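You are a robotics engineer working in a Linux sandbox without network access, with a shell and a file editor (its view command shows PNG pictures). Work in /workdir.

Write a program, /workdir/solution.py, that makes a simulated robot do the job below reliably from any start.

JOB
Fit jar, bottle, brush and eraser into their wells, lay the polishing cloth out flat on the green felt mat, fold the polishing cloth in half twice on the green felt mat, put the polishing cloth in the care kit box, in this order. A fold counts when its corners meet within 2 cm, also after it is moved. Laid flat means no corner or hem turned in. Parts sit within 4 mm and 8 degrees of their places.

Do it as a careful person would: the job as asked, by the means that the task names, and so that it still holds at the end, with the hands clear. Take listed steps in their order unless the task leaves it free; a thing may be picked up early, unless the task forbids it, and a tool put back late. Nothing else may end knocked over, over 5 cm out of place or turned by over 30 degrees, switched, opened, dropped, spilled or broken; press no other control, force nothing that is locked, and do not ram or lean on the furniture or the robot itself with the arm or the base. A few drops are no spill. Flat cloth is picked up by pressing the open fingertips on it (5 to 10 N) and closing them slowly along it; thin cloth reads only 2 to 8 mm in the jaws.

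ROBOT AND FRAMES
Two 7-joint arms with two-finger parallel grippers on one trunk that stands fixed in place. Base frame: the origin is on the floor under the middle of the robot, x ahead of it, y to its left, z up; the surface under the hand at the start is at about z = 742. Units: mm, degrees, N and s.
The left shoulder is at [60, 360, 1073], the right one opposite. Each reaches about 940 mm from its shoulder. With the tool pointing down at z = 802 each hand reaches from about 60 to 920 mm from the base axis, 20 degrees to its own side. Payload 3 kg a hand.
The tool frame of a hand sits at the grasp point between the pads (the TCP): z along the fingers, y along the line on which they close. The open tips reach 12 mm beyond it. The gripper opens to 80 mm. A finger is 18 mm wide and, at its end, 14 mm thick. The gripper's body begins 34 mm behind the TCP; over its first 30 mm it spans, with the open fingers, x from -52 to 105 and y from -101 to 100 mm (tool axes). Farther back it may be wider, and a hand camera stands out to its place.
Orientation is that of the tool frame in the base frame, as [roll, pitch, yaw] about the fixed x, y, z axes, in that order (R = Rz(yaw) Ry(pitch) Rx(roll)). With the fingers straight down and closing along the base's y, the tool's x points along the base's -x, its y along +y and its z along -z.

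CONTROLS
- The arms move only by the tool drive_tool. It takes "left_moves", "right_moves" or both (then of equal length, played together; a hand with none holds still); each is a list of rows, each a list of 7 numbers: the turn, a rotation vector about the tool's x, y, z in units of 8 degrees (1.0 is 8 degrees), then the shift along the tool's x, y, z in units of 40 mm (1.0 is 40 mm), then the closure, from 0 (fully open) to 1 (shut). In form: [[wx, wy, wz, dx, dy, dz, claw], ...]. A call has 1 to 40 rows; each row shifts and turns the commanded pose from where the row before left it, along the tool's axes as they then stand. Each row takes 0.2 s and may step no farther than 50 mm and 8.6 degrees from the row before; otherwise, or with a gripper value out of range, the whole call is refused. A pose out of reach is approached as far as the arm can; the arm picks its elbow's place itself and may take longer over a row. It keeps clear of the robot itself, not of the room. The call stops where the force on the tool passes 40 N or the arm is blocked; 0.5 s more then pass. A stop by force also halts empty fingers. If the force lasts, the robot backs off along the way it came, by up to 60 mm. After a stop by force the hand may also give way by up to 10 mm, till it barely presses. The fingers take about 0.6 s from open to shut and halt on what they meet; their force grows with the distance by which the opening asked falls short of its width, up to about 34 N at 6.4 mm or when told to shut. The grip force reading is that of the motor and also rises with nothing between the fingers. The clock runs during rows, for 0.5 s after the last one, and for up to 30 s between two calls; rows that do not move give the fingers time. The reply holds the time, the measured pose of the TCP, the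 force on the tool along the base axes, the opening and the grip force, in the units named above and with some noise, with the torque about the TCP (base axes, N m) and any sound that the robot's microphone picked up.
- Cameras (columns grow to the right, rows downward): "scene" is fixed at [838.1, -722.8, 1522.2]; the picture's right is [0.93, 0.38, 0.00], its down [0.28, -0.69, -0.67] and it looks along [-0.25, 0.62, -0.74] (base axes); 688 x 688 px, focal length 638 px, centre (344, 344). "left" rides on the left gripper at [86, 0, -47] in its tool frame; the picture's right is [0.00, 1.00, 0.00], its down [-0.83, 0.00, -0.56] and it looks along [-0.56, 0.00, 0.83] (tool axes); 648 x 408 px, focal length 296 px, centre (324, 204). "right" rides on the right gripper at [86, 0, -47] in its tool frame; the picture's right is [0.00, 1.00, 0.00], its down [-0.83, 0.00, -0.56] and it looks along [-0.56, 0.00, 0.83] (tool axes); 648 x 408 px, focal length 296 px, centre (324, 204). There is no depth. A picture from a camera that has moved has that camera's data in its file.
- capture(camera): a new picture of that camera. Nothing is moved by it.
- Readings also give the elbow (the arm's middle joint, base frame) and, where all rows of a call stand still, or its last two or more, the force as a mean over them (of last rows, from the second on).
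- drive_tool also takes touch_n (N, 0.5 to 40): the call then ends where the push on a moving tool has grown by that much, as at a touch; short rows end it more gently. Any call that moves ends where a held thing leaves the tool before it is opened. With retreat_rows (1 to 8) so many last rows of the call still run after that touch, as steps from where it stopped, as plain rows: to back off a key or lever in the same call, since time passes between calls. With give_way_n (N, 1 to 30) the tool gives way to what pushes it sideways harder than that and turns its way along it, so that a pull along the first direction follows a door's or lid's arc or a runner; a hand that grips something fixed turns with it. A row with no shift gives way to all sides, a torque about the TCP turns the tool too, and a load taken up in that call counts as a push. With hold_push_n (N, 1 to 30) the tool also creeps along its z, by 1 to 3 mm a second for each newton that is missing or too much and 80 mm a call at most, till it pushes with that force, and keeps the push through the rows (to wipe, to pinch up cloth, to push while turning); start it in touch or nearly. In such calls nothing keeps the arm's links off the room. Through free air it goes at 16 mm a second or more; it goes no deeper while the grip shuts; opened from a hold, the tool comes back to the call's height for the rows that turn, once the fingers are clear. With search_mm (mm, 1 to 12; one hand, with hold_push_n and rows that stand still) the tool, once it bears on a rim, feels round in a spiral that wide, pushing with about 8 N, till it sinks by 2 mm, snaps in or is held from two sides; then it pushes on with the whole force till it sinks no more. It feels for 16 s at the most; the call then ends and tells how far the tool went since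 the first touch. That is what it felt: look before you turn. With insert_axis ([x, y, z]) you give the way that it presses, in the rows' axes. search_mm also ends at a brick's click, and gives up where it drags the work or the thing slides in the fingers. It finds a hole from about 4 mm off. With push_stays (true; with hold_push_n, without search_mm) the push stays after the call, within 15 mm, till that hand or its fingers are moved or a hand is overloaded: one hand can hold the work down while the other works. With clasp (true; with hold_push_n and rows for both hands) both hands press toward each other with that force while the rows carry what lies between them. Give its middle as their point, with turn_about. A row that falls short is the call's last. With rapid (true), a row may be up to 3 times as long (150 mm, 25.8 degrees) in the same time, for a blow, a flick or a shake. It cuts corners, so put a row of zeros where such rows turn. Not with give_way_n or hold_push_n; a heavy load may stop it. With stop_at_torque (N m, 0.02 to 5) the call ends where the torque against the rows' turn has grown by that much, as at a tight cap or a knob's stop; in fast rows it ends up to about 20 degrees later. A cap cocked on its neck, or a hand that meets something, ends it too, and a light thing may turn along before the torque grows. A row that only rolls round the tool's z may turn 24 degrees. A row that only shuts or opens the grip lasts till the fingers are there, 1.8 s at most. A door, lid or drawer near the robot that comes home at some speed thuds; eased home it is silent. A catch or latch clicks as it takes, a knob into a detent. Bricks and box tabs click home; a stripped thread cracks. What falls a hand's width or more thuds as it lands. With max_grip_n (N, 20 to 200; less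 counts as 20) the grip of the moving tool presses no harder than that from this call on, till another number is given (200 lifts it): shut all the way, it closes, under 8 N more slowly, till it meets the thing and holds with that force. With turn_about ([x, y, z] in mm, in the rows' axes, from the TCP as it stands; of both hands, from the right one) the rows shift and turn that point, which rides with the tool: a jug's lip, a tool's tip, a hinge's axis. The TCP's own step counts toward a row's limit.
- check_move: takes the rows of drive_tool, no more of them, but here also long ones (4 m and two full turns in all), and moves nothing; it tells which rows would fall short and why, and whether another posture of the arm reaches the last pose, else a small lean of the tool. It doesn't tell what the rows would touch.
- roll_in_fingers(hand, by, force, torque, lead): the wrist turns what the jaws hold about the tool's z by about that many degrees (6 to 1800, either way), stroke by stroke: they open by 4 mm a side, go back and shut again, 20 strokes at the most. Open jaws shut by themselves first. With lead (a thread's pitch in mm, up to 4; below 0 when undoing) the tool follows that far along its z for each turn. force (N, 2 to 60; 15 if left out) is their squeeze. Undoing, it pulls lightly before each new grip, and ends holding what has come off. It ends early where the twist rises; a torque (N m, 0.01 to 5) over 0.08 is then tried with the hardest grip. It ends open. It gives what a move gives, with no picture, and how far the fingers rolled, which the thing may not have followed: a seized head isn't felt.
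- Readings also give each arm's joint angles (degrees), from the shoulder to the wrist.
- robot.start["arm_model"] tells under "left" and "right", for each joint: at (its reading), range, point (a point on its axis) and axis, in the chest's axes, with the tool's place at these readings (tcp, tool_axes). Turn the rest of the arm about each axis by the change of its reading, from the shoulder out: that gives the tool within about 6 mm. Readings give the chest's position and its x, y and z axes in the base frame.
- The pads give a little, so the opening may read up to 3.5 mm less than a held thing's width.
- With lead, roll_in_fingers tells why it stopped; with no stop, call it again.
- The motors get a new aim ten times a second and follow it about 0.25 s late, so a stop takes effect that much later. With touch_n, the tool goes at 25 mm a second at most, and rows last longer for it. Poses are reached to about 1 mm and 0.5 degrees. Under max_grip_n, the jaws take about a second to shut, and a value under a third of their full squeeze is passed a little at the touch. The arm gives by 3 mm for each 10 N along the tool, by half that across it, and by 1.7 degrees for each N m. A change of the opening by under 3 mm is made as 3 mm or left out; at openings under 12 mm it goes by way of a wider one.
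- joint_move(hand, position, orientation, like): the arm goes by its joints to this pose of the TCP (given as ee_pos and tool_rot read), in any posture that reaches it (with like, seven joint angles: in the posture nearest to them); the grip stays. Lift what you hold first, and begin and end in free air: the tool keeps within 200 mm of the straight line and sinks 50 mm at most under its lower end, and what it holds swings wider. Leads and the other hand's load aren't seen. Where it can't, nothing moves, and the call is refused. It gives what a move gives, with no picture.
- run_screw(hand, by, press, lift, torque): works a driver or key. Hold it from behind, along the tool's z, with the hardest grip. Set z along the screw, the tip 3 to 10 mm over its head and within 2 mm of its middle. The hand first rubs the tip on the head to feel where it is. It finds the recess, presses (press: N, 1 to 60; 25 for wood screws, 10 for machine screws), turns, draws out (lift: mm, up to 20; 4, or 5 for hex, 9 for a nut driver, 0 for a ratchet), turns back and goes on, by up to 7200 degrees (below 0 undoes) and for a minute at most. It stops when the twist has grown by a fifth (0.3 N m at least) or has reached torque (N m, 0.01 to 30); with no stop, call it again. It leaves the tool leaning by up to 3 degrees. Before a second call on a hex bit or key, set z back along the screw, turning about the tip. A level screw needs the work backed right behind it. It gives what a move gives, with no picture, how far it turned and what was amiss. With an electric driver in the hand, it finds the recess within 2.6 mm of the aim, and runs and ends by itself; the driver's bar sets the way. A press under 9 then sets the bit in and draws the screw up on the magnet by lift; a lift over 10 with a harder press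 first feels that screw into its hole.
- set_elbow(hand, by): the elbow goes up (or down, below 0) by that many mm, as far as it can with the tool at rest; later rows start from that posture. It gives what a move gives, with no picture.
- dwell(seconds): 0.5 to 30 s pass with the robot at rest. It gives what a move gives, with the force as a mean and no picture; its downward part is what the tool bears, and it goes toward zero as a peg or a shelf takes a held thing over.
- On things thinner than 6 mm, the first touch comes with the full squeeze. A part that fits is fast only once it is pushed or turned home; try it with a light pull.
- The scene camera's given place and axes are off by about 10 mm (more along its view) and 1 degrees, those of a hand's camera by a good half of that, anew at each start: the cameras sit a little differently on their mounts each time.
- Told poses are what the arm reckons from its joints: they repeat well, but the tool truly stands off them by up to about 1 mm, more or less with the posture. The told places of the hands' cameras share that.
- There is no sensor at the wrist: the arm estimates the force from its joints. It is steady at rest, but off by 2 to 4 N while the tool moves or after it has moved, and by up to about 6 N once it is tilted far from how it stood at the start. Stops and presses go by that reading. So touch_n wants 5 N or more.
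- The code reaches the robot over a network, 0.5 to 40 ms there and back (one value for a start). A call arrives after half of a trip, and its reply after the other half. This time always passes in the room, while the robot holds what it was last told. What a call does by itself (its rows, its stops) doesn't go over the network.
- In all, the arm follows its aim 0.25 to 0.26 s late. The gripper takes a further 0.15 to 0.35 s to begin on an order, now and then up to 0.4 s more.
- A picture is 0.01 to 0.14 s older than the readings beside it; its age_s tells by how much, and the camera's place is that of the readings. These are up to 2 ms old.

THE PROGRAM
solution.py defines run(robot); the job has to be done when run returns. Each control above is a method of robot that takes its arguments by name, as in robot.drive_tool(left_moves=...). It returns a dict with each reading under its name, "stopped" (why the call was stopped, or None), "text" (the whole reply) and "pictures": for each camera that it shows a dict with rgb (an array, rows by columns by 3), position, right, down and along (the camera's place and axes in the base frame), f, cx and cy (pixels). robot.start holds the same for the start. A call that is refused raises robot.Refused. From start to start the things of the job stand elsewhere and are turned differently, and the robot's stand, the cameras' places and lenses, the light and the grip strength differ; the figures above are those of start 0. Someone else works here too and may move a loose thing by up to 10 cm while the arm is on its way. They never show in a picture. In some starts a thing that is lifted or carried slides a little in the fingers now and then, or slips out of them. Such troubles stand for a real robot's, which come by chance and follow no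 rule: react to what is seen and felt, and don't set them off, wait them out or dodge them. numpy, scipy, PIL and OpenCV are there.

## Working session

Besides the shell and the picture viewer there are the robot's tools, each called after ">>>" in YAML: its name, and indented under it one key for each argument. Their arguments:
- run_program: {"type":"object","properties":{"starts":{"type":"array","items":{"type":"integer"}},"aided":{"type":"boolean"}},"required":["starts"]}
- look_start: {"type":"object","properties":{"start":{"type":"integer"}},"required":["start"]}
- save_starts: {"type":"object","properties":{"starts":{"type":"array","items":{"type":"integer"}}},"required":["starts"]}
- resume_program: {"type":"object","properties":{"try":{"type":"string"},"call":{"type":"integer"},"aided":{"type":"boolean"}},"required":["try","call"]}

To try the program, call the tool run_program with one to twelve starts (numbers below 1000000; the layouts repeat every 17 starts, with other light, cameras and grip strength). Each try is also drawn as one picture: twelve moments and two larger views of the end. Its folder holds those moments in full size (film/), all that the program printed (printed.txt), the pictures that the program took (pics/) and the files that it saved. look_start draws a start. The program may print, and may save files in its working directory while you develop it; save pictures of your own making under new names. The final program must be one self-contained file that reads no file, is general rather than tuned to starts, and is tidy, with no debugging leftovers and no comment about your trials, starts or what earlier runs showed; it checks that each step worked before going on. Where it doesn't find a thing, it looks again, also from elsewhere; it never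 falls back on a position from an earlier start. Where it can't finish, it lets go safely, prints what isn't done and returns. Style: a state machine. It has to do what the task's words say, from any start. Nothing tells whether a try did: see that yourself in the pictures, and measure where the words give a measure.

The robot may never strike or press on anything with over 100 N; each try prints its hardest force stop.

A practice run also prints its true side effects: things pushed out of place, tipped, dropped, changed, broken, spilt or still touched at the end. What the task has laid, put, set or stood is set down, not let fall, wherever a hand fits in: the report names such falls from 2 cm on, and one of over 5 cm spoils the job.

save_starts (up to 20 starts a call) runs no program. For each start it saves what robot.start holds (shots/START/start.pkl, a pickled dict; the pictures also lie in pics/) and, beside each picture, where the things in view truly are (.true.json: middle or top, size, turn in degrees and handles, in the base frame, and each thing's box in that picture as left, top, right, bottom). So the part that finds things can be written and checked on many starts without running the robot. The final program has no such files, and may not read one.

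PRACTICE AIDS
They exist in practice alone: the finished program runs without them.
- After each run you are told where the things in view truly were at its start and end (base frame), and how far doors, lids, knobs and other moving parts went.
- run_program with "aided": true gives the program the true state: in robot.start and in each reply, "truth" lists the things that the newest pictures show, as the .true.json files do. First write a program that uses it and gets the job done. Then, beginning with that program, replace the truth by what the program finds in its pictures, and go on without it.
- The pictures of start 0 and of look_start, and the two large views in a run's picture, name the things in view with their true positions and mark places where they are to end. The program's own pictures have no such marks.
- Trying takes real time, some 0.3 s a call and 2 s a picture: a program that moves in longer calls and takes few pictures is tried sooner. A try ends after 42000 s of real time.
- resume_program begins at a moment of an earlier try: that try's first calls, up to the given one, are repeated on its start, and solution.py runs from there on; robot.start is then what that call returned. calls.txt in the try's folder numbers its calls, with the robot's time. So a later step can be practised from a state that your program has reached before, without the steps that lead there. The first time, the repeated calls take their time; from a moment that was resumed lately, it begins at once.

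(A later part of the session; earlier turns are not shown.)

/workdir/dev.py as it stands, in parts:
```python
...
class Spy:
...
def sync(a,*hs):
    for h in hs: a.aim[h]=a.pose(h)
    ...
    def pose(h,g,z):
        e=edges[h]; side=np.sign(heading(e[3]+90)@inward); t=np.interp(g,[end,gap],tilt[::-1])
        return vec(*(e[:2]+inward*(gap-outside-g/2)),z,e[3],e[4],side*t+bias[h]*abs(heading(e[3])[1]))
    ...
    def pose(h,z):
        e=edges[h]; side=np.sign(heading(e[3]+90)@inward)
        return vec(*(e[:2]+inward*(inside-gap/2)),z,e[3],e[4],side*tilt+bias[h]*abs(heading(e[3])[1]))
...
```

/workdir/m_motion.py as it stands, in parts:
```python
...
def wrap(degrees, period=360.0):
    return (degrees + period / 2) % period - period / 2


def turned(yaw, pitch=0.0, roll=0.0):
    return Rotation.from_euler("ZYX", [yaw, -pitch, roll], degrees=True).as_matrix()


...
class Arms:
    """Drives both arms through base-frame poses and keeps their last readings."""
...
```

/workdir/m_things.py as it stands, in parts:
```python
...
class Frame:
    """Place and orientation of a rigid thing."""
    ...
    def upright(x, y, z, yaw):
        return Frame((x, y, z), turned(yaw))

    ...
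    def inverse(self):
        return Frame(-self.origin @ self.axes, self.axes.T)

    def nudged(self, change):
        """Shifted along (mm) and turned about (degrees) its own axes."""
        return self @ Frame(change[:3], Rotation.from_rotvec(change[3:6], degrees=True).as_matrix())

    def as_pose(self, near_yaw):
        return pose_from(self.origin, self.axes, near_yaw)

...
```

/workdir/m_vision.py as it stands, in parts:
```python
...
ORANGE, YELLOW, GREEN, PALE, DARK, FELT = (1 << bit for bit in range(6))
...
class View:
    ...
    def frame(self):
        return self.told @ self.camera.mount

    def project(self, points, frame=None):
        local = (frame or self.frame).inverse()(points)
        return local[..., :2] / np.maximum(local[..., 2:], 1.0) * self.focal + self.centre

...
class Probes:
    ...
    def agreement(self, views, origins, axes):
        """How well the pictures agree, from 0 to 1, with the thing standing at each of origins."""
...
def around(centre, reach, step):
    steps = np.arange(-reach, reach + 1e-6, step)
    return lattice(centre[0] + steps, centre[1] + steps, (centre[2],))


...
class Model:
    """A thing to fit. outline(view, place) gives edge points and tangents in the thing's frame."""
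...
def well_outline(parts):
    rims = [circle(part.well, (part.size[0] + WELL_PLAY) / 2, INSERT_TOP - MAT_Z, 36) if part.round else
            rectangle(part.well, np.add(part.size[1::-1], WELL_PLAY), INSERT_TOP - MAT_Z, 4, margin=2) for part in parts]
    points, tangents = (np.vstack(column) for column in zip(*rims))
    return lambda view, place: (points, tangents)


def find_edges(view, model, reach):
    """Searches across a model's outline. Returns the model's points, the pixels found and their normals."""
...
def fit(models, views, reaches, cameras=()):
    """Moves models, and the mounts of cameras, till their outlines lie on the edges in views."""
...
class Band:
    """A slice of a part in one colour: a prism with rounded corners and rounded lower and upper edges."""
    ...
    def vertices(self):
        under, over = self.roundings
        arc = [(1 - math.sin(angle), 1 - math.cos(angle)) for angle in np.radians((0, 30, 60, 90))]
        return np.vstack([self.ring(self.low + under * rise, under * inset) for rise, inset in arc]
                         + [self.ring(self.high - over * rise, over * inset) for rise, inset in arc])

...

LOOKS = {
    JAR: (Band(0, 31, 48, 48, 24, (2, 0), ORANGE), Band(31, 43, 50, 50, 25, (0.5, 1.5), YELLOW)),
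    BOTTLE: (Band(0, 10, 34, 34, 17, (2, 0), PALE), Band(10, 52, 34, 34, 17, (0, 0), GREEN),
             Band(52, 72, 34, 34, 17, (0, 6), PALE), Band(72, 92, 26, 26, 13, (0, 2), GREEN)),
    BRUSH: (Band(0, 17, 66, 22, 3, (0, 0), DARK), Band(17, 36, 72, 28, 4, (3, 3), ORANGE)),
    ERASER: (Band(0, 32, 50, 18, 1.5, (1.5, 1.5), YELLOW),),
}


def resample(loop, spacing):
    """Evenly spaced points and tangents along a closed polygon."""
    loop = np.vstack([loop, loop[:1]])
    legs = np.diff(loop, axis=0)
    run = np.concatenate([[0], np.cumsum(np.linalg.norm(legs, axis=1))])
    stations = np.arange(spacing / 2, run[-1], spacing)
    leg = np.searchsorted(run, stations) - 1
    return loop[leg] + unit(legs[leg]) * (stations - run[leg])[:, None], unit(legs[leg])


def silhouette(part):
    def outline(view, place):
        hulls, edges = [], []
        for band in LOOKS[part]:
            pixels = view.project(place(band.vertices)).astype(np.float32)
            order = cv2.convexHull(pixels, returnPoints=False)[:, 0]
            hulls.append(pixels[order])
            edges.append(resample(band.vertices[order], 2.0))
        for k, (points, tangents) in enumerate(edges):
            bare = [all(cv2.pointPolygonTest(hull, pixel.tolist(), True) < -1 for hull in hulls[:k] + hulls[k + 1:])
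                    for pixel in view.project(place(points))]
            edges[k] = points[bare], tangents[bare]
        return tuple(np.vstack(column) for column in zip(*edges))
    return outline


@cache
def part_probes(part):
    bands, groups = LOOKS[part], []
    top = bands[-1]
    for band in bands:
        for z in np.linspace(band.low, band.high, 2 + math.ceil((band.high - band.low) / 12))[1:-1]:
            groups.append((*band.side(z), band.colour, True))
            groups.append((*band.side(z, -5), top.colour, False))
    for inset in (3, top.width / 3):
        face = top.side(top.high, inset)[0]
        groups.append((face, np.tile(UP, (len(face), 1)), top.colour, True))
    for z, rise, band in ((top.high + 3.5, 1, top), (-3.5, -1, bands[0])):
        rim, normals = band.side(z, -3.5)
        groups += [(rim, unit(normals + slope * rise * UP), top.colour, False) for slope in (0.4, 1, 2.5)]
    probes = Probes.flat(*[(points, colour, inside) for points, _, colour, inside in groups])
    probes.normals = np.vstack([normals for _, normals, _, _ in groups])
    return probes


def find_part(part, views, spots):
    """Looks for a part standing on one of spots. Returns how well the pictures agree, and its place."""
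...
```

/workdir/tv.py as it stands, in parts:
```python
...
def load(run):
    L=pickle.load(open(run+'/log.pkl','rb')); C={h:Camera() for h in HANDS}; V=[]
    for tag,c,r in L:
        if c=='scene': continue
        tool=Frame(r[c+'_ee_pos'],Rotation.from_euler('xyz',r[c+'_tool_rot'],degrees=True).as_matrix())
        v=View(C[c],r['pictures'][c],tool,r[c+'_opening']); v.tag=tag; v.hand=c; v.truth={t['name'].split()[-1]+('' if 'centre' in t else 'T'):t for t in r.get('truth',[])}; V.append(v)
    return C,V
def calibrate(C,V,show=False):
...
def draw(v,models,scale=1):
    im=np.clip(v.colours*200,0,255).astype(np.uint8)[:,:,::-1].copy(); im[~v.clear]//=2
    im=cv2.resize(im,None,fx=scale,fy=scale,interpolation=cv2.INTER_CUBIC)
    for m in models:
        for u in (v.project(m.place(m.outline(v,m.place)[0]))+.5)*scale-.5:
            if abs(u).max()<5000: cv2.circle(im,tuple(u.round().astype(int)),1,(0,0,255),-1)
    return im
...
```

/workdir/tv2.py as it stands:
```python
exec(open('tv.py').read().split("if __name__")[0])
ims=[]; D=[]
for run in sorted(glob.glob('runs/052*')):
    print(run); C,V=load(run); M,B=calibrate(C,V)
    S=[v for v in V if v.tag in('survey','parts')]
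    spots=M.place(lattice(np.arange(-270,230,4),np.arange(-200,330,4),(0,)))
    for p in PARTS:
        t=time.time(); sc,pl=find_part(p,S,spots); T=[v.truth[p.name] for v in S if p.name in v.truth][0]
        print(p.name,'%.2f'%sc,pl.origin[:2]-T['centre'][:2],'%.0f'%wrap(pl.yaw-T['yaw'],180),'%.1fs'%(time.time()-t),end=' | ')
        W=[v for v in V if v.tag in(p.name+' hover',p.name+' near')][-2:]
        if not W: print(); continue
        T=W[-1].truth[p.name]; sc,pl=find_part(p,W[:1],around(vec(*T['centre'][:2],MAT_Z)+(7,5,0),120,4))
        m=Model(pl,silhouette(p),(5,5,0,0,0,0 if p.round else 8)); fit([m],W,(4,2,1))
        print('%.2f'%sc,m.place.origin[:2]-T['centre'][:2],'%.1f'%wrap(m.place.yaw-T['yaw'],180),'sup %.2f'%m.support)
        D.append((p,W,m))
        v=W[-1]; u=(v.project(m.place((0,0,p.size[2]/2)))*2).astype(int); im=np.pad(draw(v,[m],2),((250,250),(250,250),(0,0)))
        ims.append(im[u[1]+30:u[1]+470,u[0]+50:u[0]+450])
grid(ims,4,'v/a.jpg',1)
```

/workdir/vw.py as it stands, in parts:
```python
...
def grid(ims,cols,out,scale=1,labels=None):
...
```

View /workdir/v/a.jpg

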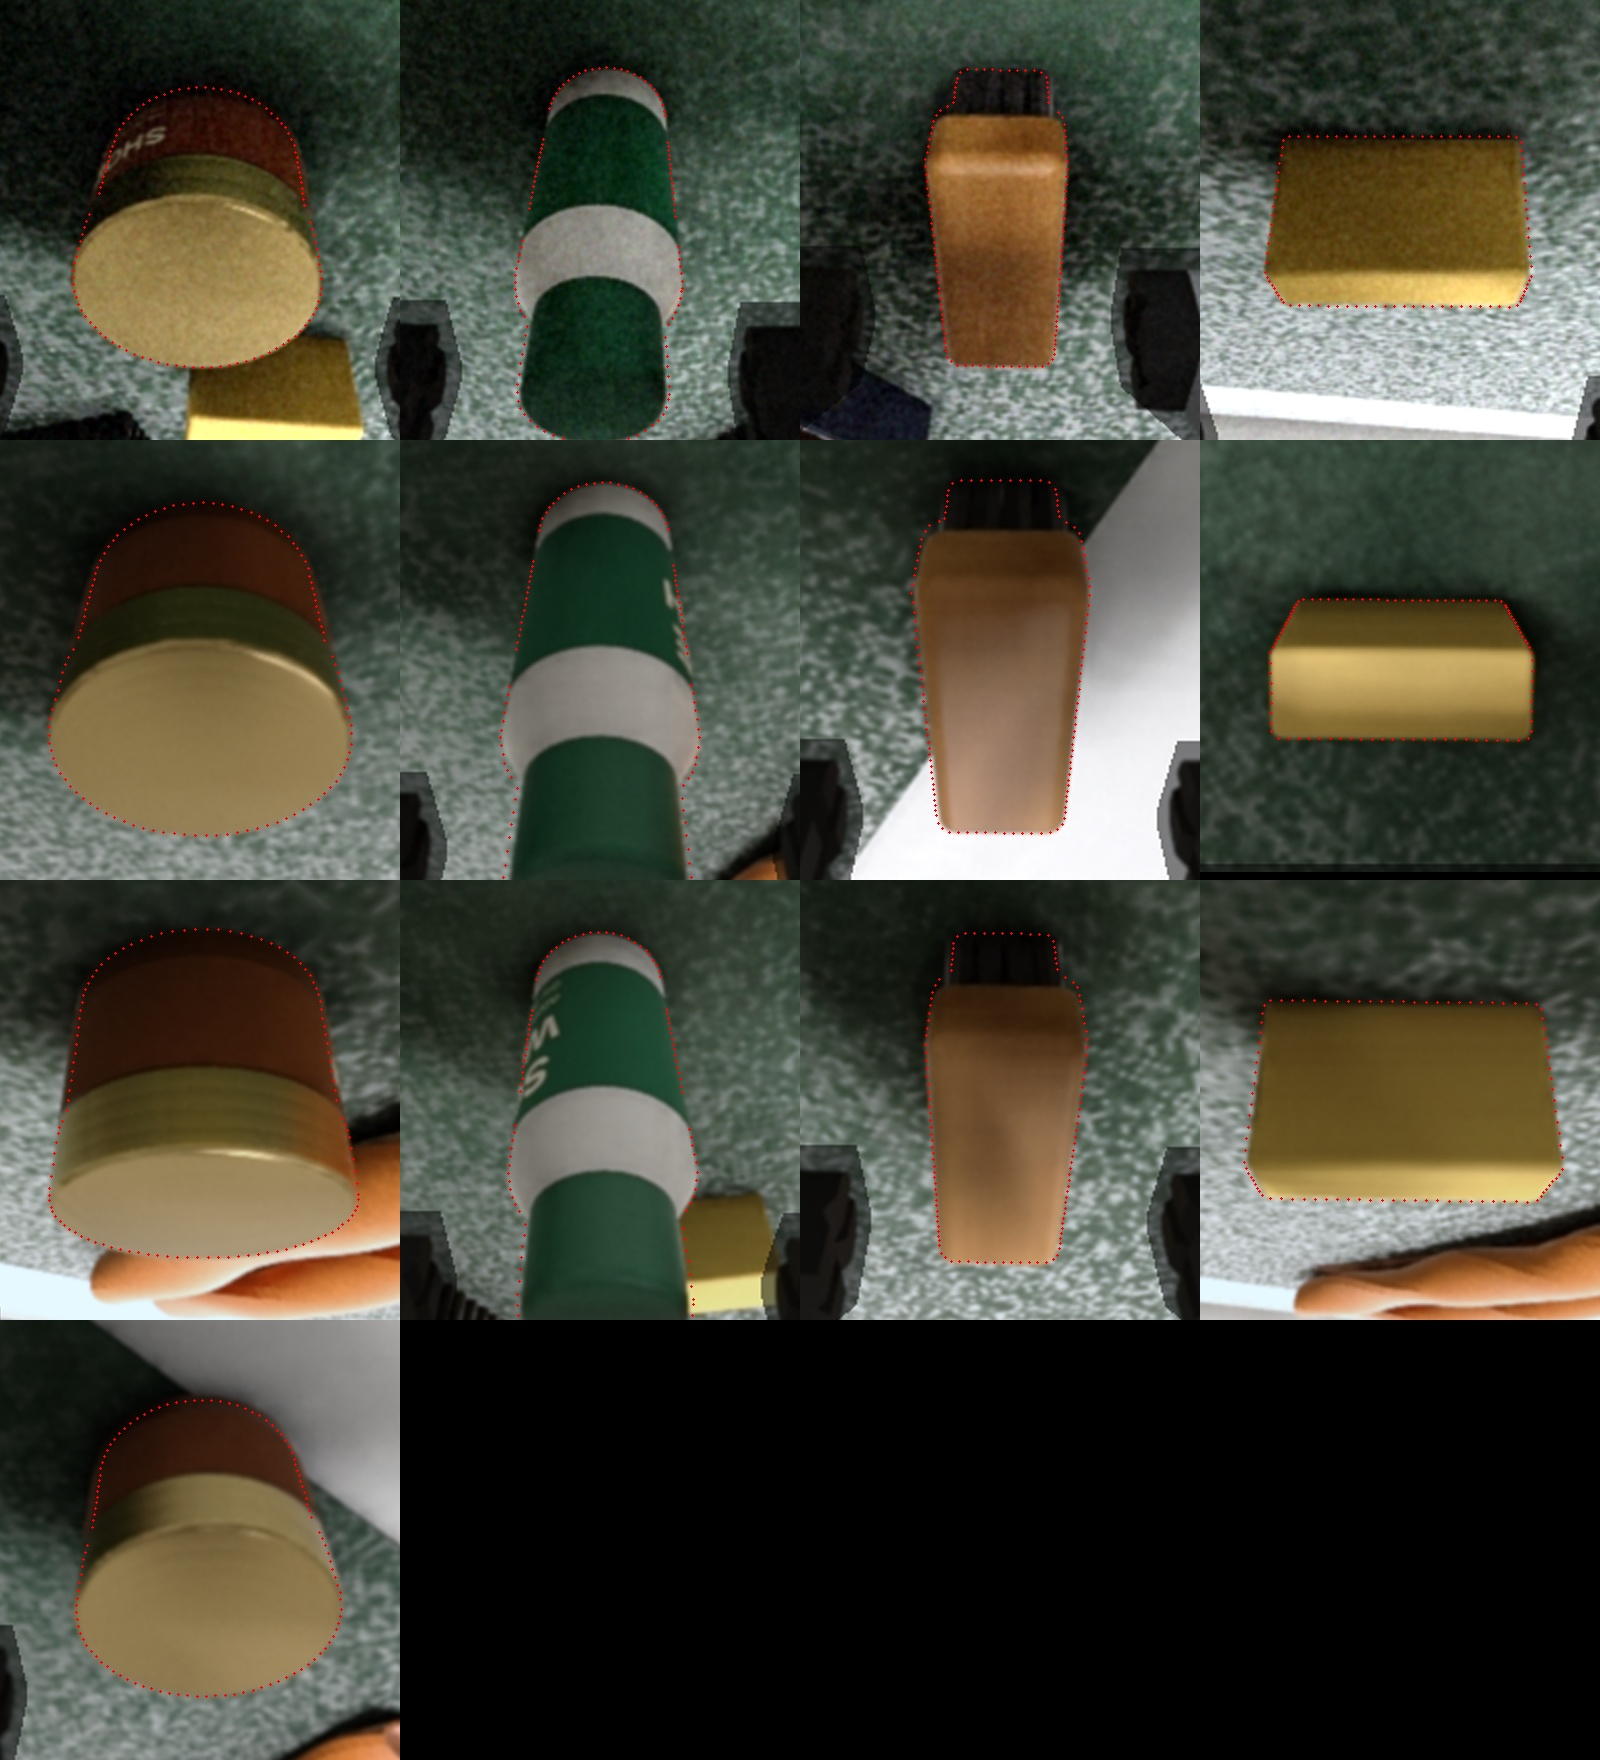

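```bash
cd /workdir; python3 - <<'EOF'
s=open('m_vision.py').read()
a=s.index("def silhouette(part):"); b=s.index("@cache\ndef part_probes")
s=s[:a]+'''def part_outline(part):
    """The outlines of a part's bands, less what the bands nearer to the camera hide."""
    def outline(view, place):
        bands, hulls, edges = LOOKS[part], [], []
        eye = place.inverse()(view.frame.origin)[2]
        for band in bands:
            pixels = view.project(place(band.vertices)).astype(np.float32)
            order = cv2.convexHull(pixels, returnPoints=False)[:, 0]
            hulls.append(pixels[order])
            edges.append(resample(band.vertices[order], 2.0))
        for k, (points, tangents) in enumerate(edges):
            nearer = hulls[k + 1:] * bool(eye > bands[k].high) + hulls[:k] * bool(eye < bands[k].low)
            bare = [all(cv2.pointPolygonTest(hull, pixel.tolist(), True) < -1 for hull in nearer)
                    for pixel in view.project(place(points))]
            edges[k] = points[bare], tangents[bare]
        return tuple(np.vstack(column) for column in zip(*edges))
    return outline


'''+s[b:]
open('m_vision.py','w').write(s)
EOF
sed -i 's/silhouette/part_outline/' tv2.py
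cat > tv3.py <<'EOF'
exec(open('tv.py').read().split("if __name__")[0])
SH={JAR:([31,49,1.5,.5,1.5],lambda q:(Band(0,q[0],q[1],q[1],q[1]/2,(q[2],0),ORANGE),Band(q[0],43,50,50,25,(q[3],q[4]),YELLOW))),
BOTTLE:([9,52,72,25,1.5,6,2,34.],lambda q:(Band(0,q[0],q[7],q[7],q[7]/2,(q[4],0),PALE),Band(q[0],q[1],q[7],q[7],q[7]/2,(0,0),GREEN),Band(q[1],q[2],q[7],q[7],q[7]/2,(0,q[5]),PALE),Band(q[2],92,q[3],q[3],q[3]/2,(0,q[6]),GREEN))),
BRUSH:([18,67,24,4,3,3,72,28.],lambda q:(Band(0,q[0],q[1],q[2],2,(0,0),DARK),Band(q[0],36,q[6],q[7],q[3],(q[4],q[5]),ORANGE))),
ERASER:([1.5,50,18,32.],lambda q:(Band(0,q[3],q[1],q[2],q[0],(q[0],q[0]),YELLOW),))}
D={p:[] for p in PARTS}
for run in sorted(glob.glob('runs/052*')):
    C,V=load(run); M,B=calibrate(C,V)
    for p in PARTS:
        W=[v for v in V if v.tag in(p.name+' hover',p.name+' near') and v.hand=='right']
        if not W: continue
        T=W[-1].truth[p.name]; D[p].append([W,Frame.upright(*T['centre'][:2],MAT_Z,T['yaw'])])
for p in PARTS:
    q,mk=SH[p]; q=np.array(q,float)
    for reach in(4,3,2,1.5):
        LOOKS[p]=mk(q); obs=[]
        for d in D[p]:
            m=Model(d[1],part_outline(p),(5,5,0,0,0,0 if p.round else 8)); fit([m],d[0],(reach,)); d[1]=m.place
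            for v in d[0]:
                pts,px,nr,_=find_edges(v,m,reach)
                H=[cv2.convexHull(v.project(m.place(b.vertices)).astype(np.float32)) for b in LOOKS[p]]
                k=np.array([np.argmin([abs(cv2.pointPolygonTest(h,u.tolist(),True))-.01*i for i,h in enumerate(H)]) for u in v.project(m.place(pts))])
                obs.append((D[p].index(d),v,px,k))
        def f(x):
            Bs=mk(x[:len(q)]); out=[]
            for i,v,px,k in obs:
                c=x[len(q)+2*i:len(q)+2*i+2]; pl=D[p][i][1].nudged(vec(*c,0,0,0,0))
                H=[cv2.convexHull(v.project(pl(b.vertices)).astype(np.float32)) for b in Bs]
                out+=[cv2.pointPolygonTest(H[j],u.tolist(),True) for u,j in zip(px,k)]
            return np.r_[out,(x[:len(q)]-q)*.3]
        x0=np.r_[q,np.zeros(2*len(D[p]))]
        def jac(x):
            f0=f(x); return np.array([(f(x+.05*e)-f0)/.05 for e in np.eye(len(x))]).T
        r=least_squares(f,x0,jac,loss='cauchy',f_scale=reach/3,max_nfev=12); q=r.x[:len(q)]
    print(p.name,q,np.median(abs(r.fun)),m.support)
EOF
python3 tv3.py
```

```text
jar [29.64 50.7   2.39 -0.39  1.39] 0.32920005512887074 0.9065743944636678
bottle [17.25 60.28 74.44 24.45  3.54  9.45  1.08 34.3 ] 0.2815215525383735 0.9347258485639687
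brush [20.58 68.26 24.09  4.89  0.82  4.21 72.32 28.05] 0.2416863732812828 0.9148148148148149
eraser [ 2.7  50.41 18.81 32.  ] 0.28065358577120886 0.9476439790575916
```

```bash
cd /workdir; python3 - <<'EOF'
s=open('m_vision.py').read()
a=s.index("LOOKS = {"); b=s.index("def resample")
s=s[:a]+'''LOOKS = {
    JAR: (Band(0, 29.6, 50.4, 50.4, 25.2, (2.2, 0), ORANGE), Band(29.6, 43, 50, 50, 25, (0, 1.4), YELLOW)),
    BOTTLE: (Band(0, 17.2, 34, 34, 17, (3.2, 0), PALE), Band(17.2, 60.3, 34.4, 34.4, 17.2, (0, 0), GREEN),
             Band(60.3, 74.4, 34.2, 34.2, 17.1, (0, 9), PALE), Band(74.4, 92, 24.4, 24.4, 12.2, (0, 1.1), GREEN)),
    BRUSH: (Band(0, 20.5, 68, 24, 2, (0, 0), DARK), Band(20.5, 36, 72.2, 28, 4.6, (0.8, 4), ORANGE)),
    ERASER: (Band(0, 32, 50.3, 18.5, 2.3, (2.3, 2.3), YELLOW),),
}


'''+s[b:]
open('m_vision.py','w').write(s)
EOF
cat > tv4.py <<'EOF'
exec(open('tv.py').read().split("if __name__")[0])
ims=[]
def show(d): return np.r_[d.origin,Rotation.from_matrix(d.axes).as_rotvec(degrees=True)]
for run in sorted(glob.glob('runs/052*')):
    print(run); C,V=load(run); M,B=calibrate(C,V)
    for p in PARTS:
        W=[v for v in V if v.tag in(p.name+' hover',p.name+' near') and v.hand=='right']
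        if not W: continue
        T=W[-1].truth[p.name]; sc,pl=find_part(p,W[:1],around(vec(*T['centre'][:2],MAT_Z)+(7,5,0),120,4))
        G=[v for v in V if v.tag in(p.name+' grip',p.name+' above',p.name+' rim') and v.hand=='right']
        if p.round: pl=Frame(pl.origin,turned(G[0].tool.as_pose(0)[3]))
        m=Model(pl,part_outline(p),(5,5,0,0,0,0 if p.round else 8)); fit([m],W,(4,2,1))
        print(p.name,'%.2f'%sc,m.place.origin[:2]-T['centre'][:2],'%.1f'%wrap(m.place.yaw-T['yaw'],180),'sup %.2f'%m.support, 'rel',G[0].tool.inverse()(m.place.origin))
        rel=G[0].tool.inverse()@m.place
        for v in G:
            h=Model(v.tool@rel,part_outline(p),(3,3,3,3,3,0 if p.round else 3)); fit([h],[v],(4,2,1))
            print('     ',v.tag,show((v.tool@rel).inverse()@h.place),'sup %.2f'%h.support,'agree %.2f'%part_probes(p).agreement([v],h.place.origin[None],h.place.axes)[0])
            if 'rim' in v.tag:
                b=Model(B.place,well_outline(PARTS[PARTS.index(p):]),(3,3,0,0,0,1),True)
                ims.append(draw(v,[h,b],2)[150:,350:950])
grid(ims,4,'v/a.jpg',.8)
EOF
python3 tv4.py
```

```text
runs/052_start1
jar 0.95 [-0.18  0.06] 14.9 sup 0.85 rel [-0.05 -0.02 34.9 ]
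      jar grip [ 0.07 -0.71  0.26 -0.03 -0.07 -0.  ] sup 0.95 agree 0.78
      jar above [-0.23 -0.57  0.02 -0.26  0.02 -0.  ] sup 0.98 agree 0.98
      jar rim [ 0.14 -0.44  0.37 -0.08 -0.01 -0.  ] sup 1.00 agree 0.99
bottle 0.78 [-0.97 -0.68] 45.0 sup 0.95 rel [ 0.86  0.39 61.1 ]
      bottle grip [ 0.57 -0.03 -1.13  0.54  0.49 -0.  ] sup 0.95 agree 0.28
      bottle above [ 1.01 -0.09 -1.19  0.46  0.76  0.  ] sup 0.95 agree 0.48
      bottle rim [ 0.67  0.18 -1.44  0.58  0.77 -0.  ] sup 0.96 agree 0.61
brush 0.98 [-0.78 -0.01] 0.1 sup 0.98 rel [-18.17  -0.66  32.99]
      brush grip [-0.72 -0.16 -0.56  0.52  0.61 -0.7 ] sup 0.93 agree 0.61
      brush above [ 0.4   0.24 -0.26  1.23  0.45 -0.41] sup 0.86 agree 0.56
      brush rim [ 1.08 -0.75 -0.36 -0.66  0.29 -0.4 ] sup 0.77 agree 0.51
eraser 1.00 [-0.86  0.2 ] 0.5 sup 0.94 rel [17.57 -0.18 31.32]
      eraser grip [ -0.62  -6.84  -0.95 -10.6    1.4   -6.3 ] sup 0.79 agree 0.96
      eraser above [ 0.76 -3.4  -0.77 -4.64  0.38 -0.76] sup 0.90 agree 0.94
      eraser rim [-1.38 -4.2  -1.   -5.99 -0.27  1.59] sup 0.91 agree 0.99
runs/052_start14
jar 0.94 [-0.12 -1.33] 45.0 sup 0.93 rel [ 0.84 -1.24 34.91]
      jar grip [ 0.34  0.53  0.46 -0.03 -0.52 -0.  ] sup 0.97 agree 0.70
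      jar above [ 0.59  0.73  0.32 -0.06 -0.43  0.  ] sup 0.93 agree 0.70
      jar rim [ 0.15  0.61 -0.17  0.02  0.03 -0.  ] sup 0.99 agree 0.67
bottle 0.84 [-0.39 -0.9 ] 14.9 sup 0.91 rel [ 1.14 -0.43 62.1 ]
      bottle grip [ 1.55 -0.17 -2.99 -0.18  1.73 -0.  ] sup 0.90 agree 0.31
      bottle above [ 2.01 -0.25 -2.74 -0.16  1.65 -0.  ] sup 0.87 agree 0.64
      bottle rim [ 1.51  0.14 -2.66 -0.19  1.67 -0.  ] sup 0.91 agree 0.64
brush 1.00 [ 0.83 -1.3 ] -0.4 sup 0.94 rel [-10.14   0.41  33.3 ]
      brush grip [ 1.    0.22 -0.5   1.26 -0.84  0.83] sup 0.82 agree 0.26
      brush above [ 1.93 -0.33 -0.43  0.75 -1.6   0.97] sup 0.84 agree 0.27
      brush rim [ 1.37 -0.9   0.21 -0.53 -1.34  0.98] sup 0.81 agree 0.26
eraser 0.90 [-0.2  -0.59] -0.5 sup 1.00 rel [-18.     0.87  30.49]
      eraser grip [ 0.63  1.52 -6.4  -7.71  0.39  0.07] sup 0.92 agree 0.39
      eraser above [ 0.81  1.81 -7.76 -9.07  0.77  0.61] sup 0.90 agree 0.57
      eraser rim [ 0.77  1.68 -7.45 -8.15 -0.01  0.02] sup 0.92 agree 0.39
runs/052_start3
jar 1.00 [-0.78 -1.47] 30.0 sup 0.93 rel [13.15 -0.82 32.46]
      jar grip [0.23 0.48 0.05 0.05 0.31 0.  ] sup 0.95 agree 0.69
      jar above [ 0.57  0.58  0.07 -0.03  0.21 -0.  ] sup 0.97 agree 0.71
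      jar rim [ 0.62  0.1   0.12 -0.01  0.16 -0.  ] sup 0.85 agree 0.71
bottle 0.76 [-1.16 -1.84] 0.1 sup 0.92 rel [ 1.72 -0.91 62.5 ]
      bottle grip [ 1.07  0.29 -1.8  -0.25  1.97 -0.  ] sup 0.80 agree 0.45
      bottle above [ 0.81  0.55 -3.1  -0.05  1.95 -0.  ] sup 0.76 agree 0.53
      bottle rim [ 1.08  0.58 -3.15 -0.06  1.96  0.  ] sup 0.81 agree 0.51
brush 0.99 [-0.3  -1.05] -0.1 sup 0.93 rel [-16.23  -0.55  32.33]
      brush grip [ 0.95 -0.01 -0.03 -0.95 -1.   -0.42] sup 0.85 agree 0.26
      brush above [ 5.26  3.45 -5.63  5.59  2.21  2.44] sup 0.63 agree 0.05
      brush rim [-1.94  8.75  0.13  0.14 -0.92 11.44] sup 0.43 agree 0.07
eraser 1.00 [-0.87 -1.23] -0.1 sup 0.95 rel [16.96 -0.13 30.06]
      eraser grip [  0.23  -7.91  -0.44 -16.57  -3.76   7.26] sup 0.82 agree 0.83
      eraser above [  0.09  -8.04  -0.36 -15.43   0.43  -2.06] sup 0.81 agree 0.99
      eraser rim [  0.19  -8.74  -0.41 -17.82   0.25  -1.04] sup 0.84 agree 0.99
runs/052_start9
jar 0.97 [-0.3  -0.49] -45.2 sup 0.86 rel [ 0.83 -0.3  35.  ]
      jar grip [-0.09  1.02  0.61  0.28 -0.49  0.  ] sup 0.95 agree 0.71
      jar above [ 1.43  1.67 -2.11  4.22  0.73  0.  ] sup 0.51 agree 0.00
```

View /workdir/v/a.jpg

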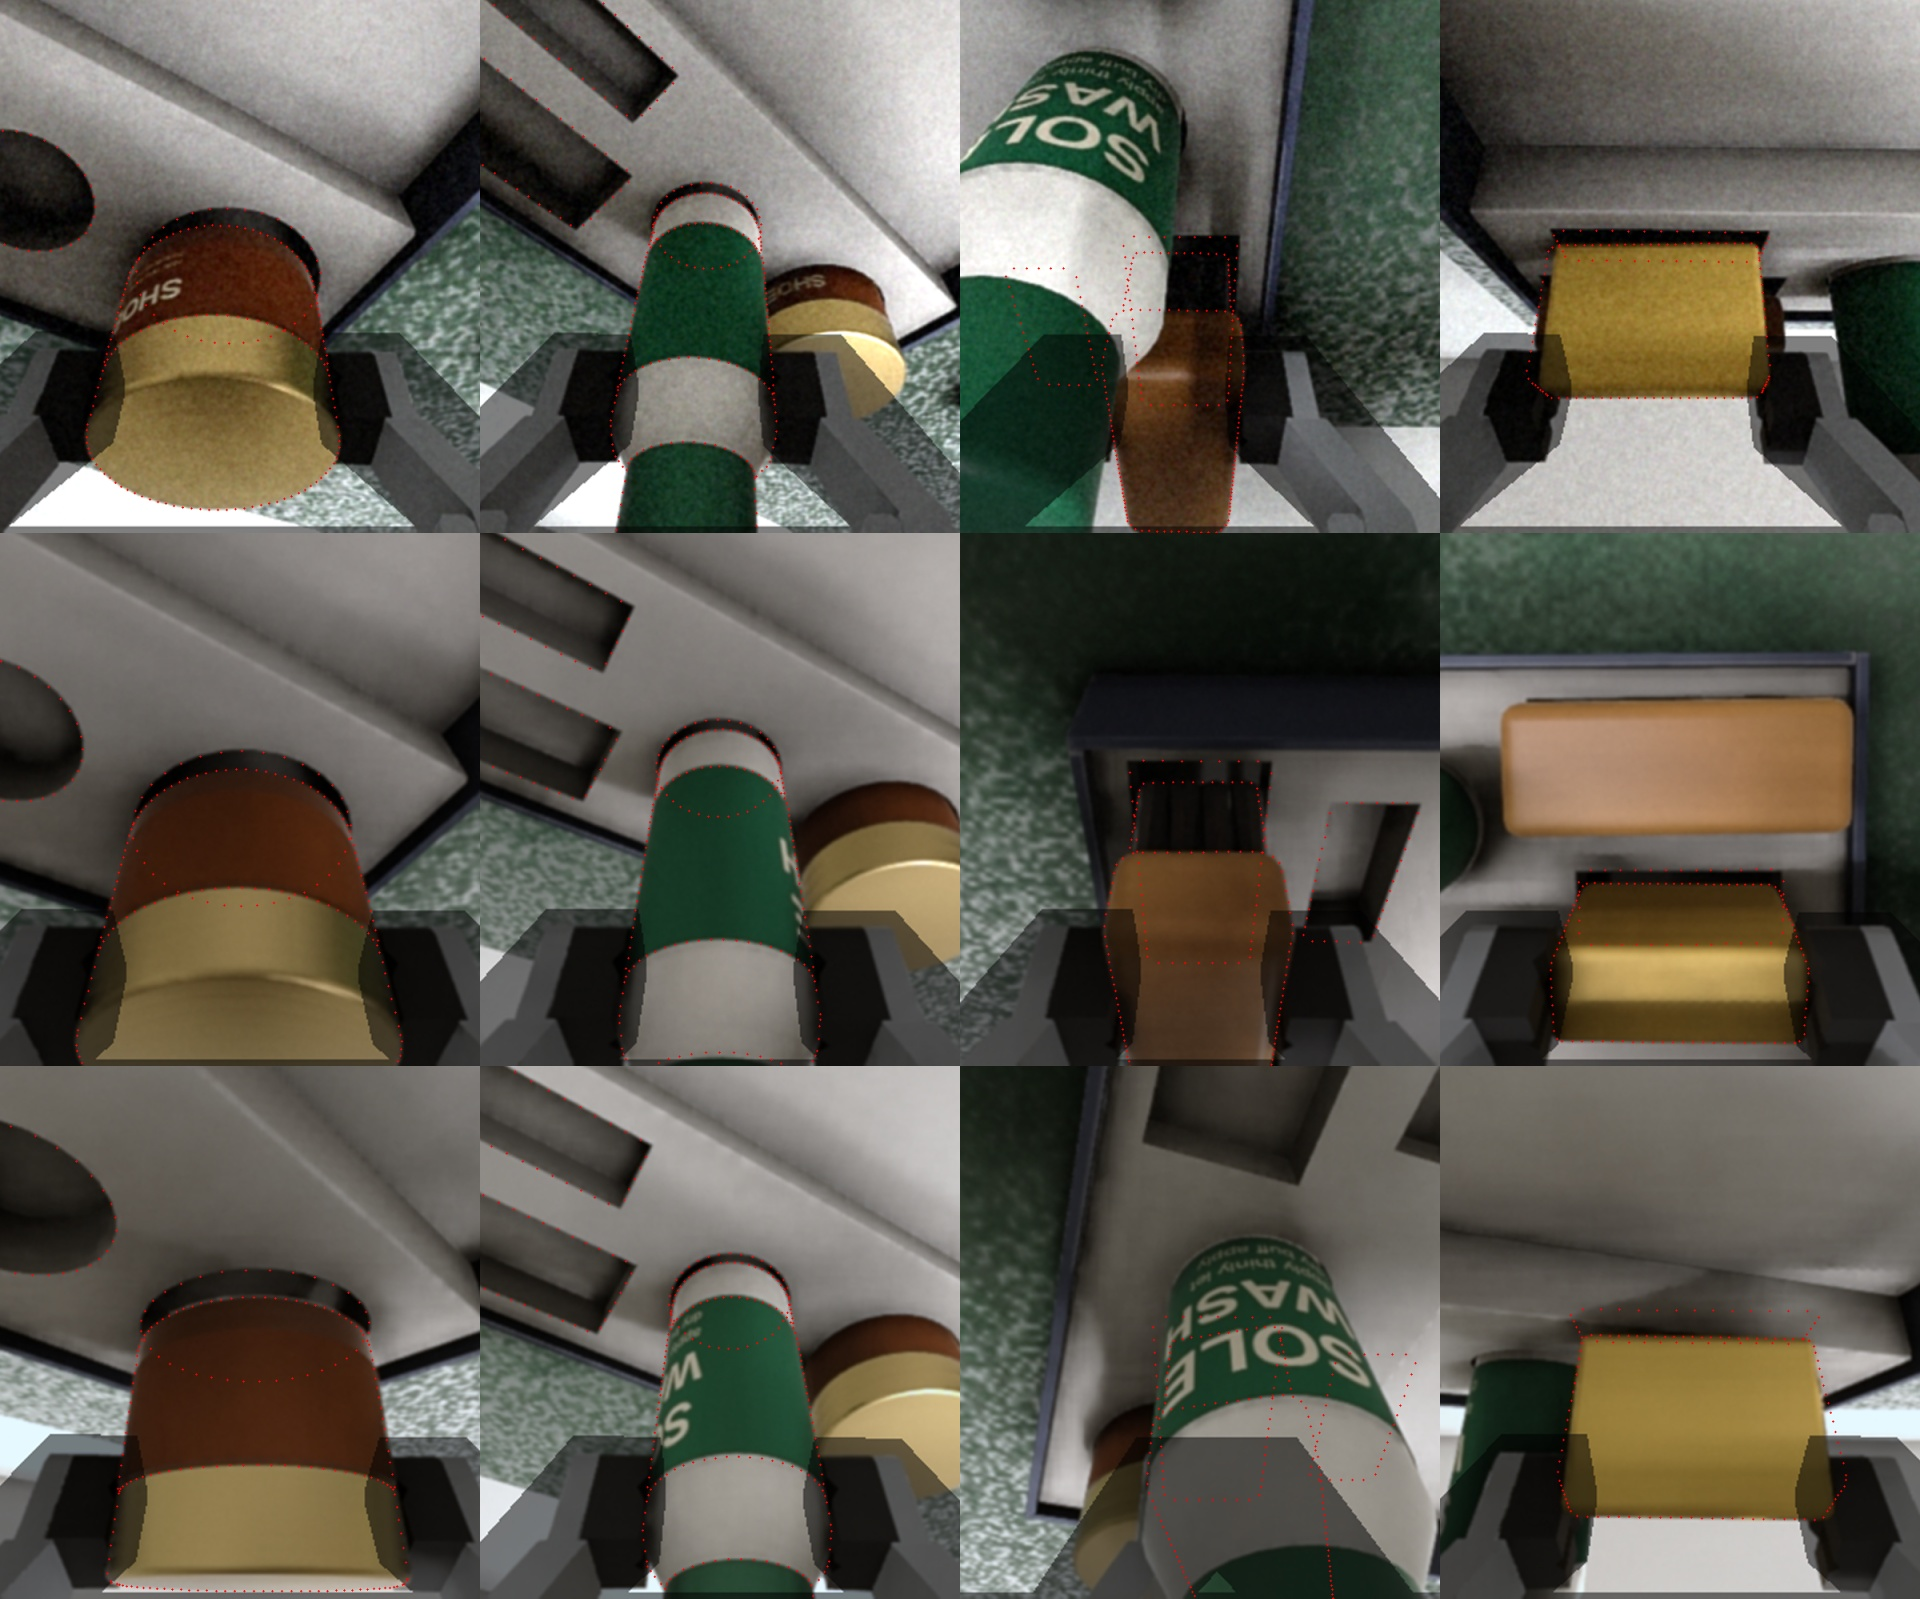

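```bash
cd /workdir; grep -h -i -E "reach|short|would meet" runs/*/trace.txt | cut -c1-700 | awk 'NR%3==1' | head -12; grep -h -o -E "stopped in row [0-9]+ \([a-z]+ hand\): [^|]*" runs/*/trace.txt | sed -E 's/row [0-9]+//; s/(left|right) hand//' | sort | uniq -c | sort -rn | head; f=$(grep -l -i "out of reach" runs/*/trace.txt | head -1); grep -A2 -i "out of reach" $f | cut -c1-500 | head -8
```

```text
#2 t=193.6 real 5 n=9   | r [559.8, -199.2, 1000.2] [-179.8, -12.1, -143.9] F[1.2, -1.0, 0.8] o80.0 g0 right hand out of reach, approached as far as the arm can: row 7 (row 7: the arm would meet the other arm; short by 24.0 mm and 4.0 degrees)
#5 t=267.2 real 2 n=3   | l [667.5, 8.3, 801.6] [-179.9, 6.1, -0.2] F[0.1, 0.9, 0.8] o79.8 g0 | r [563.4, 9.1, 788.5] [179.7, 22.2, 179.8] F[1.4, -0.1, 0.0] o79.8 g0 left hand out of reach, approached as far as the arm can: row 1 (row 1: the arm would meet the other arm; short by 13.0 mm and 0.0 degrees)
#7 t=278.8 real 6 n=6 {'hold_push_n': 8}  | l [808.1, 44.5, 782.6] [-176.9, 20.1, 87.8] F[0.8, -1.3, -0.4] T[0.21, 0.01, 0.14] o41.8 g0 | r [802.7, -59.3, 769.8] [176.7, 20.1, -92.0] F[1.8, -2.2, -0.5] T[0.41, 0.22, -0.09] o41.8 g0 left hand out of reach, approached as far as the arm can: row 2 (row 2: the arm is stretched; short by 4.0 mm and 0.0 degrees)
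     48 stopped in  (): the force on the tool changed by as much as was asked; the commanded pose now lies on the row's line, as far along as the tool got 
     44 stopped in  (): the held thing left the tool; the commanded pose is now the measured one 
      2 stopped in  (): the arm was blocked (hand on the other arm); the commanded pose is now the measured one 
      1 stopped in  (): the force on the tool passed its limit at 52 N (the readings are from after the stop); the commanded pose is now the measured one 
      1 stopped in  (): the force on the tool passed its limit at 43 N (the readings are from after the stop); the commanded pose is now the measured one 
#2 t=193.6 real 5 n=9   | r [559.8, -199.2, 1000.2] [-179.8, -12.1, -143.9] F[1.2, -1.0, 0.8] o80.0 g0 right hand out of reach, approached as far as the arm can: row 7 (row 7: the arm would meet the other arm; short by 24.0 mm and 4.0 degrees)
#3 t=196.9 real 6 n=13   | l [697.8, 117.9, 780.3] [179.9, 0.1, 89.6] F[0.3, 0.2, -1.0] o80.0 g0
#4 t=197.8 real 4 n=2   | l [697.6, 118.1, 760.1] [179.9, 0.1, 89.7] F[1.2, -2.7, 0.5] o80.0 g0
```

```bash
cd /workdir; cat > solution.py <<'EOF'
exec(open('/workdir/dev.py').read())
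def run(robot):
    r=Spy(robot); a=Arms(r)
    a.go('right',vec(900,-200,950,0,0,0)); print(a.pose('right').round(1),r.last['text'][-600:])
    a.go('right',vec(600,-200,950,0,0,0)); print(a.pose('right').round(1)); sync(a,'right')
    a.go('right',vec(600,-200,950,-140,0,0)); print(a.pose('right').round(1),r.last['text'][-400:])
    a.go('right',vec(600,-200,950,0,0,0)); print(a.pose('right').round(1)); sync(a,'right')
    a.go('right',vec(500,150,1000,0,0,0)); print(a.pose('right').round(1),r.last['text'][-400:])
    a.go('right',vec(600,-200,950,0,0,0)); print(a.pose('right').round(1))
    print({k:v for k,v in r.last.items() if k not in('text','truth','pictures')})
EOF
```

```text
(no output)
```

>>> run_program:
  starts: [2]
  aided: true

```text
start 2: the program ran to its end; ended at 20 s after 6 calls; force stops 0; side effects: none; picture: runs/053_start2/film.png
truly, at the start (base frame, mm): shoe cream jar middle [651.0, -90.0, 763.0], turned 116.0 degrees; sole wash bottle middle [700.0, 81.0, 788.0], turned -176.0 degrees; polish brush middle [536.0, -148.0, 760.0], turned -88.0 degrees; suede eraser middle [670.0, -206.0, 758.0], turned -46.0 degrees; polishing cloth middle [694.0, 240.0, 753.0], its own corners [[586.0, 324.0, 744.0], [517.0, 210.0, 743.0], [804.0, 189.0, 743.0], [865.0, 286.0, 746.0]], 40% lying open; green felt mat top [710.0, -65.0, 742.0], turned 90.0 degrees; care kit box top [616.0, -370.0, 746.0], turned -90.0 degrees; care kit box middle [655.0, -370.0, 755.0], turned -90.0 degrees
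truly, at the end (base frame, mm): shoe cream jar middle [651.0, -90.0, 763.0], turned 116.0 degrees; sole wash bottle middle [700.0, 81.0, 788.0], turned -176.0 degrees; polish brush middle [536.0, -148.0, 760.0], turned -88.0 degrees; suede eraser middle [670.0, -206.0, 758.0], turned -46.0 degrees; polishing cloth middle [694.0, 240.0, 753.0], its own corners [[586.0, 324.0, 744.0], [517.0, 210.0, 743.0], [804.0, 189.0, 743.0], [865.0, 286.0, 746.0]], 40% lying open; green felt mat top [710.0, -65.0, 742.0], turned 90.0 degrees; care kit box top [616.0, -370.0, 746.0], turned -90.0 degrees; care kit box middle [655.0, -370.0, 755.0], turned -90.0 degrees
pos: [846.5, -209.4, 957.4]
right_tool_rot: [180.0, 0.0, -179.9]
right_force: [-0.4, 0.4, -0.9]
right_torque: [0.1, 0.02, 0.11]
right_opening: 79.9
right_grip_force: 0.0
right_joint angles: [9.6, 65.8, 4.0, 31.0, -3.7, 83.3, 11.6]
right_elbow: [377.0, -300.9, 1128.0]
right hand out of reach, approached as far as the arm can: row 8 (row 8: the arm is stretched; short by 12.0 mm and 0.0 degrees)
right joints allow a turn about the tool's z of: [110.0, -220.0]
chest position: [0.0, -0.0, 1072.9]
chest axes: [[1.0, 0.0, -0.0001], [0.0, 1.0, 0.0], [0.0001, 0.0, 1.0]]
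[ 5.467e+02 -2.098e+02  9.578e+02  1.000e-01  1.000e-01  0.000e+00]
[ 6.000e+02 -1.995e+02  9.501e+02 -1.400e+02  1.000e-01 -1.000e-01] ot: [-179.9, 0.1, 40.0]
right_force: [0.2, -0.8, 0.4]
right_torque: [0.13, 0.23, 0.14]
right_opening: 79.9
right_grip_force: 0.0
right_joint angles: [89.7, 54.7, -84.6, 118.2, 59.7, 70.3, 118.7]
right_elbow: [143.0, -98.0, 1249.1]
right joints allow a turn about the tool's z of: [0.0, -360.0]
chest position: [-0.1, 0.1, 1072.9]
chest axes: [[1.0, 0.0001, 0.0], [-0.0001, 1.0, 0.0], [0.0, 0.0, 1.0]]
[ 5.998e+02 -1.991e+02  9.499e+02  1.000e-01 -0.000e+00 -0.000e+00]
[ 5.480e+02 -1.490e+01  9.769e+02 -1.000e-01 -2.000e-01  4.000e-01]  [21.5, 14.7, 14.3, 114.3, -4.0, 51.5, 37.9]
right_elbow: [198.9, -282.9, 1357.9]
right hand out of reach, approached as far as the arm can: row 5 (row 5: the arm would meet the other arm; short by 9.0 mm and 0.0 degrees)
right joints allow a turn about the tool's z of: [10.0, -280.0]
chest position: [-0.2, -0.0, 1072.9]
chest axes: [[1.0, 0.0001, 0.0001], [-0.0001, 1.0, 0.0], [-0.0001, 0.0, 1.0]]
[ 646.4 -364.9  926.4    0.    -0.     0. ]
{'stopped': None, 'clock': 20.2, 'left_ee_pos': [503.7, 112.4, 1018.5], 'left_tool_rot': [-180.0, -0.1, 180.0], 'left_force': [-1.7, -0.5, -0.2], 'left_torque': [0.18, -0.14, 0.19], 'left_opening': 79.9, 'left_grip_force': 0.1, 'left_joint angles': [21.6, -3.2, 7.5, 130.5, 0.6, 52.7, 28.7], 'left_elbow': [116.0, 326.1, 1392.9], 'right_ee_pos': [646.4, -364.9, 926.4], 'right_tool_rot': [180.0, 0.0, 180.0], 'right_force': [0.4, -1.4, 0.2], 'right_torque': [0.1, 0.18, 0.05], 'right_opening': 79.9, 'right_grip_force': 0.0, 'right_joint angles': [-1.5, 17.1, 1.0, 118.7, -0.4, 44.3, -0.2], 'right_elbow': [232.0, -362.9, 1350.9], "right joints allow a turn about the tool's z of": [150.0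, -240.0], 'chest position': [-0.1, -0.0, 1072.9], 'chest axes': [[1.0, -0.0001, 0.0], [0.0001, 1.0, 0.0], [0.0, 0.0, 1.0]]}
```

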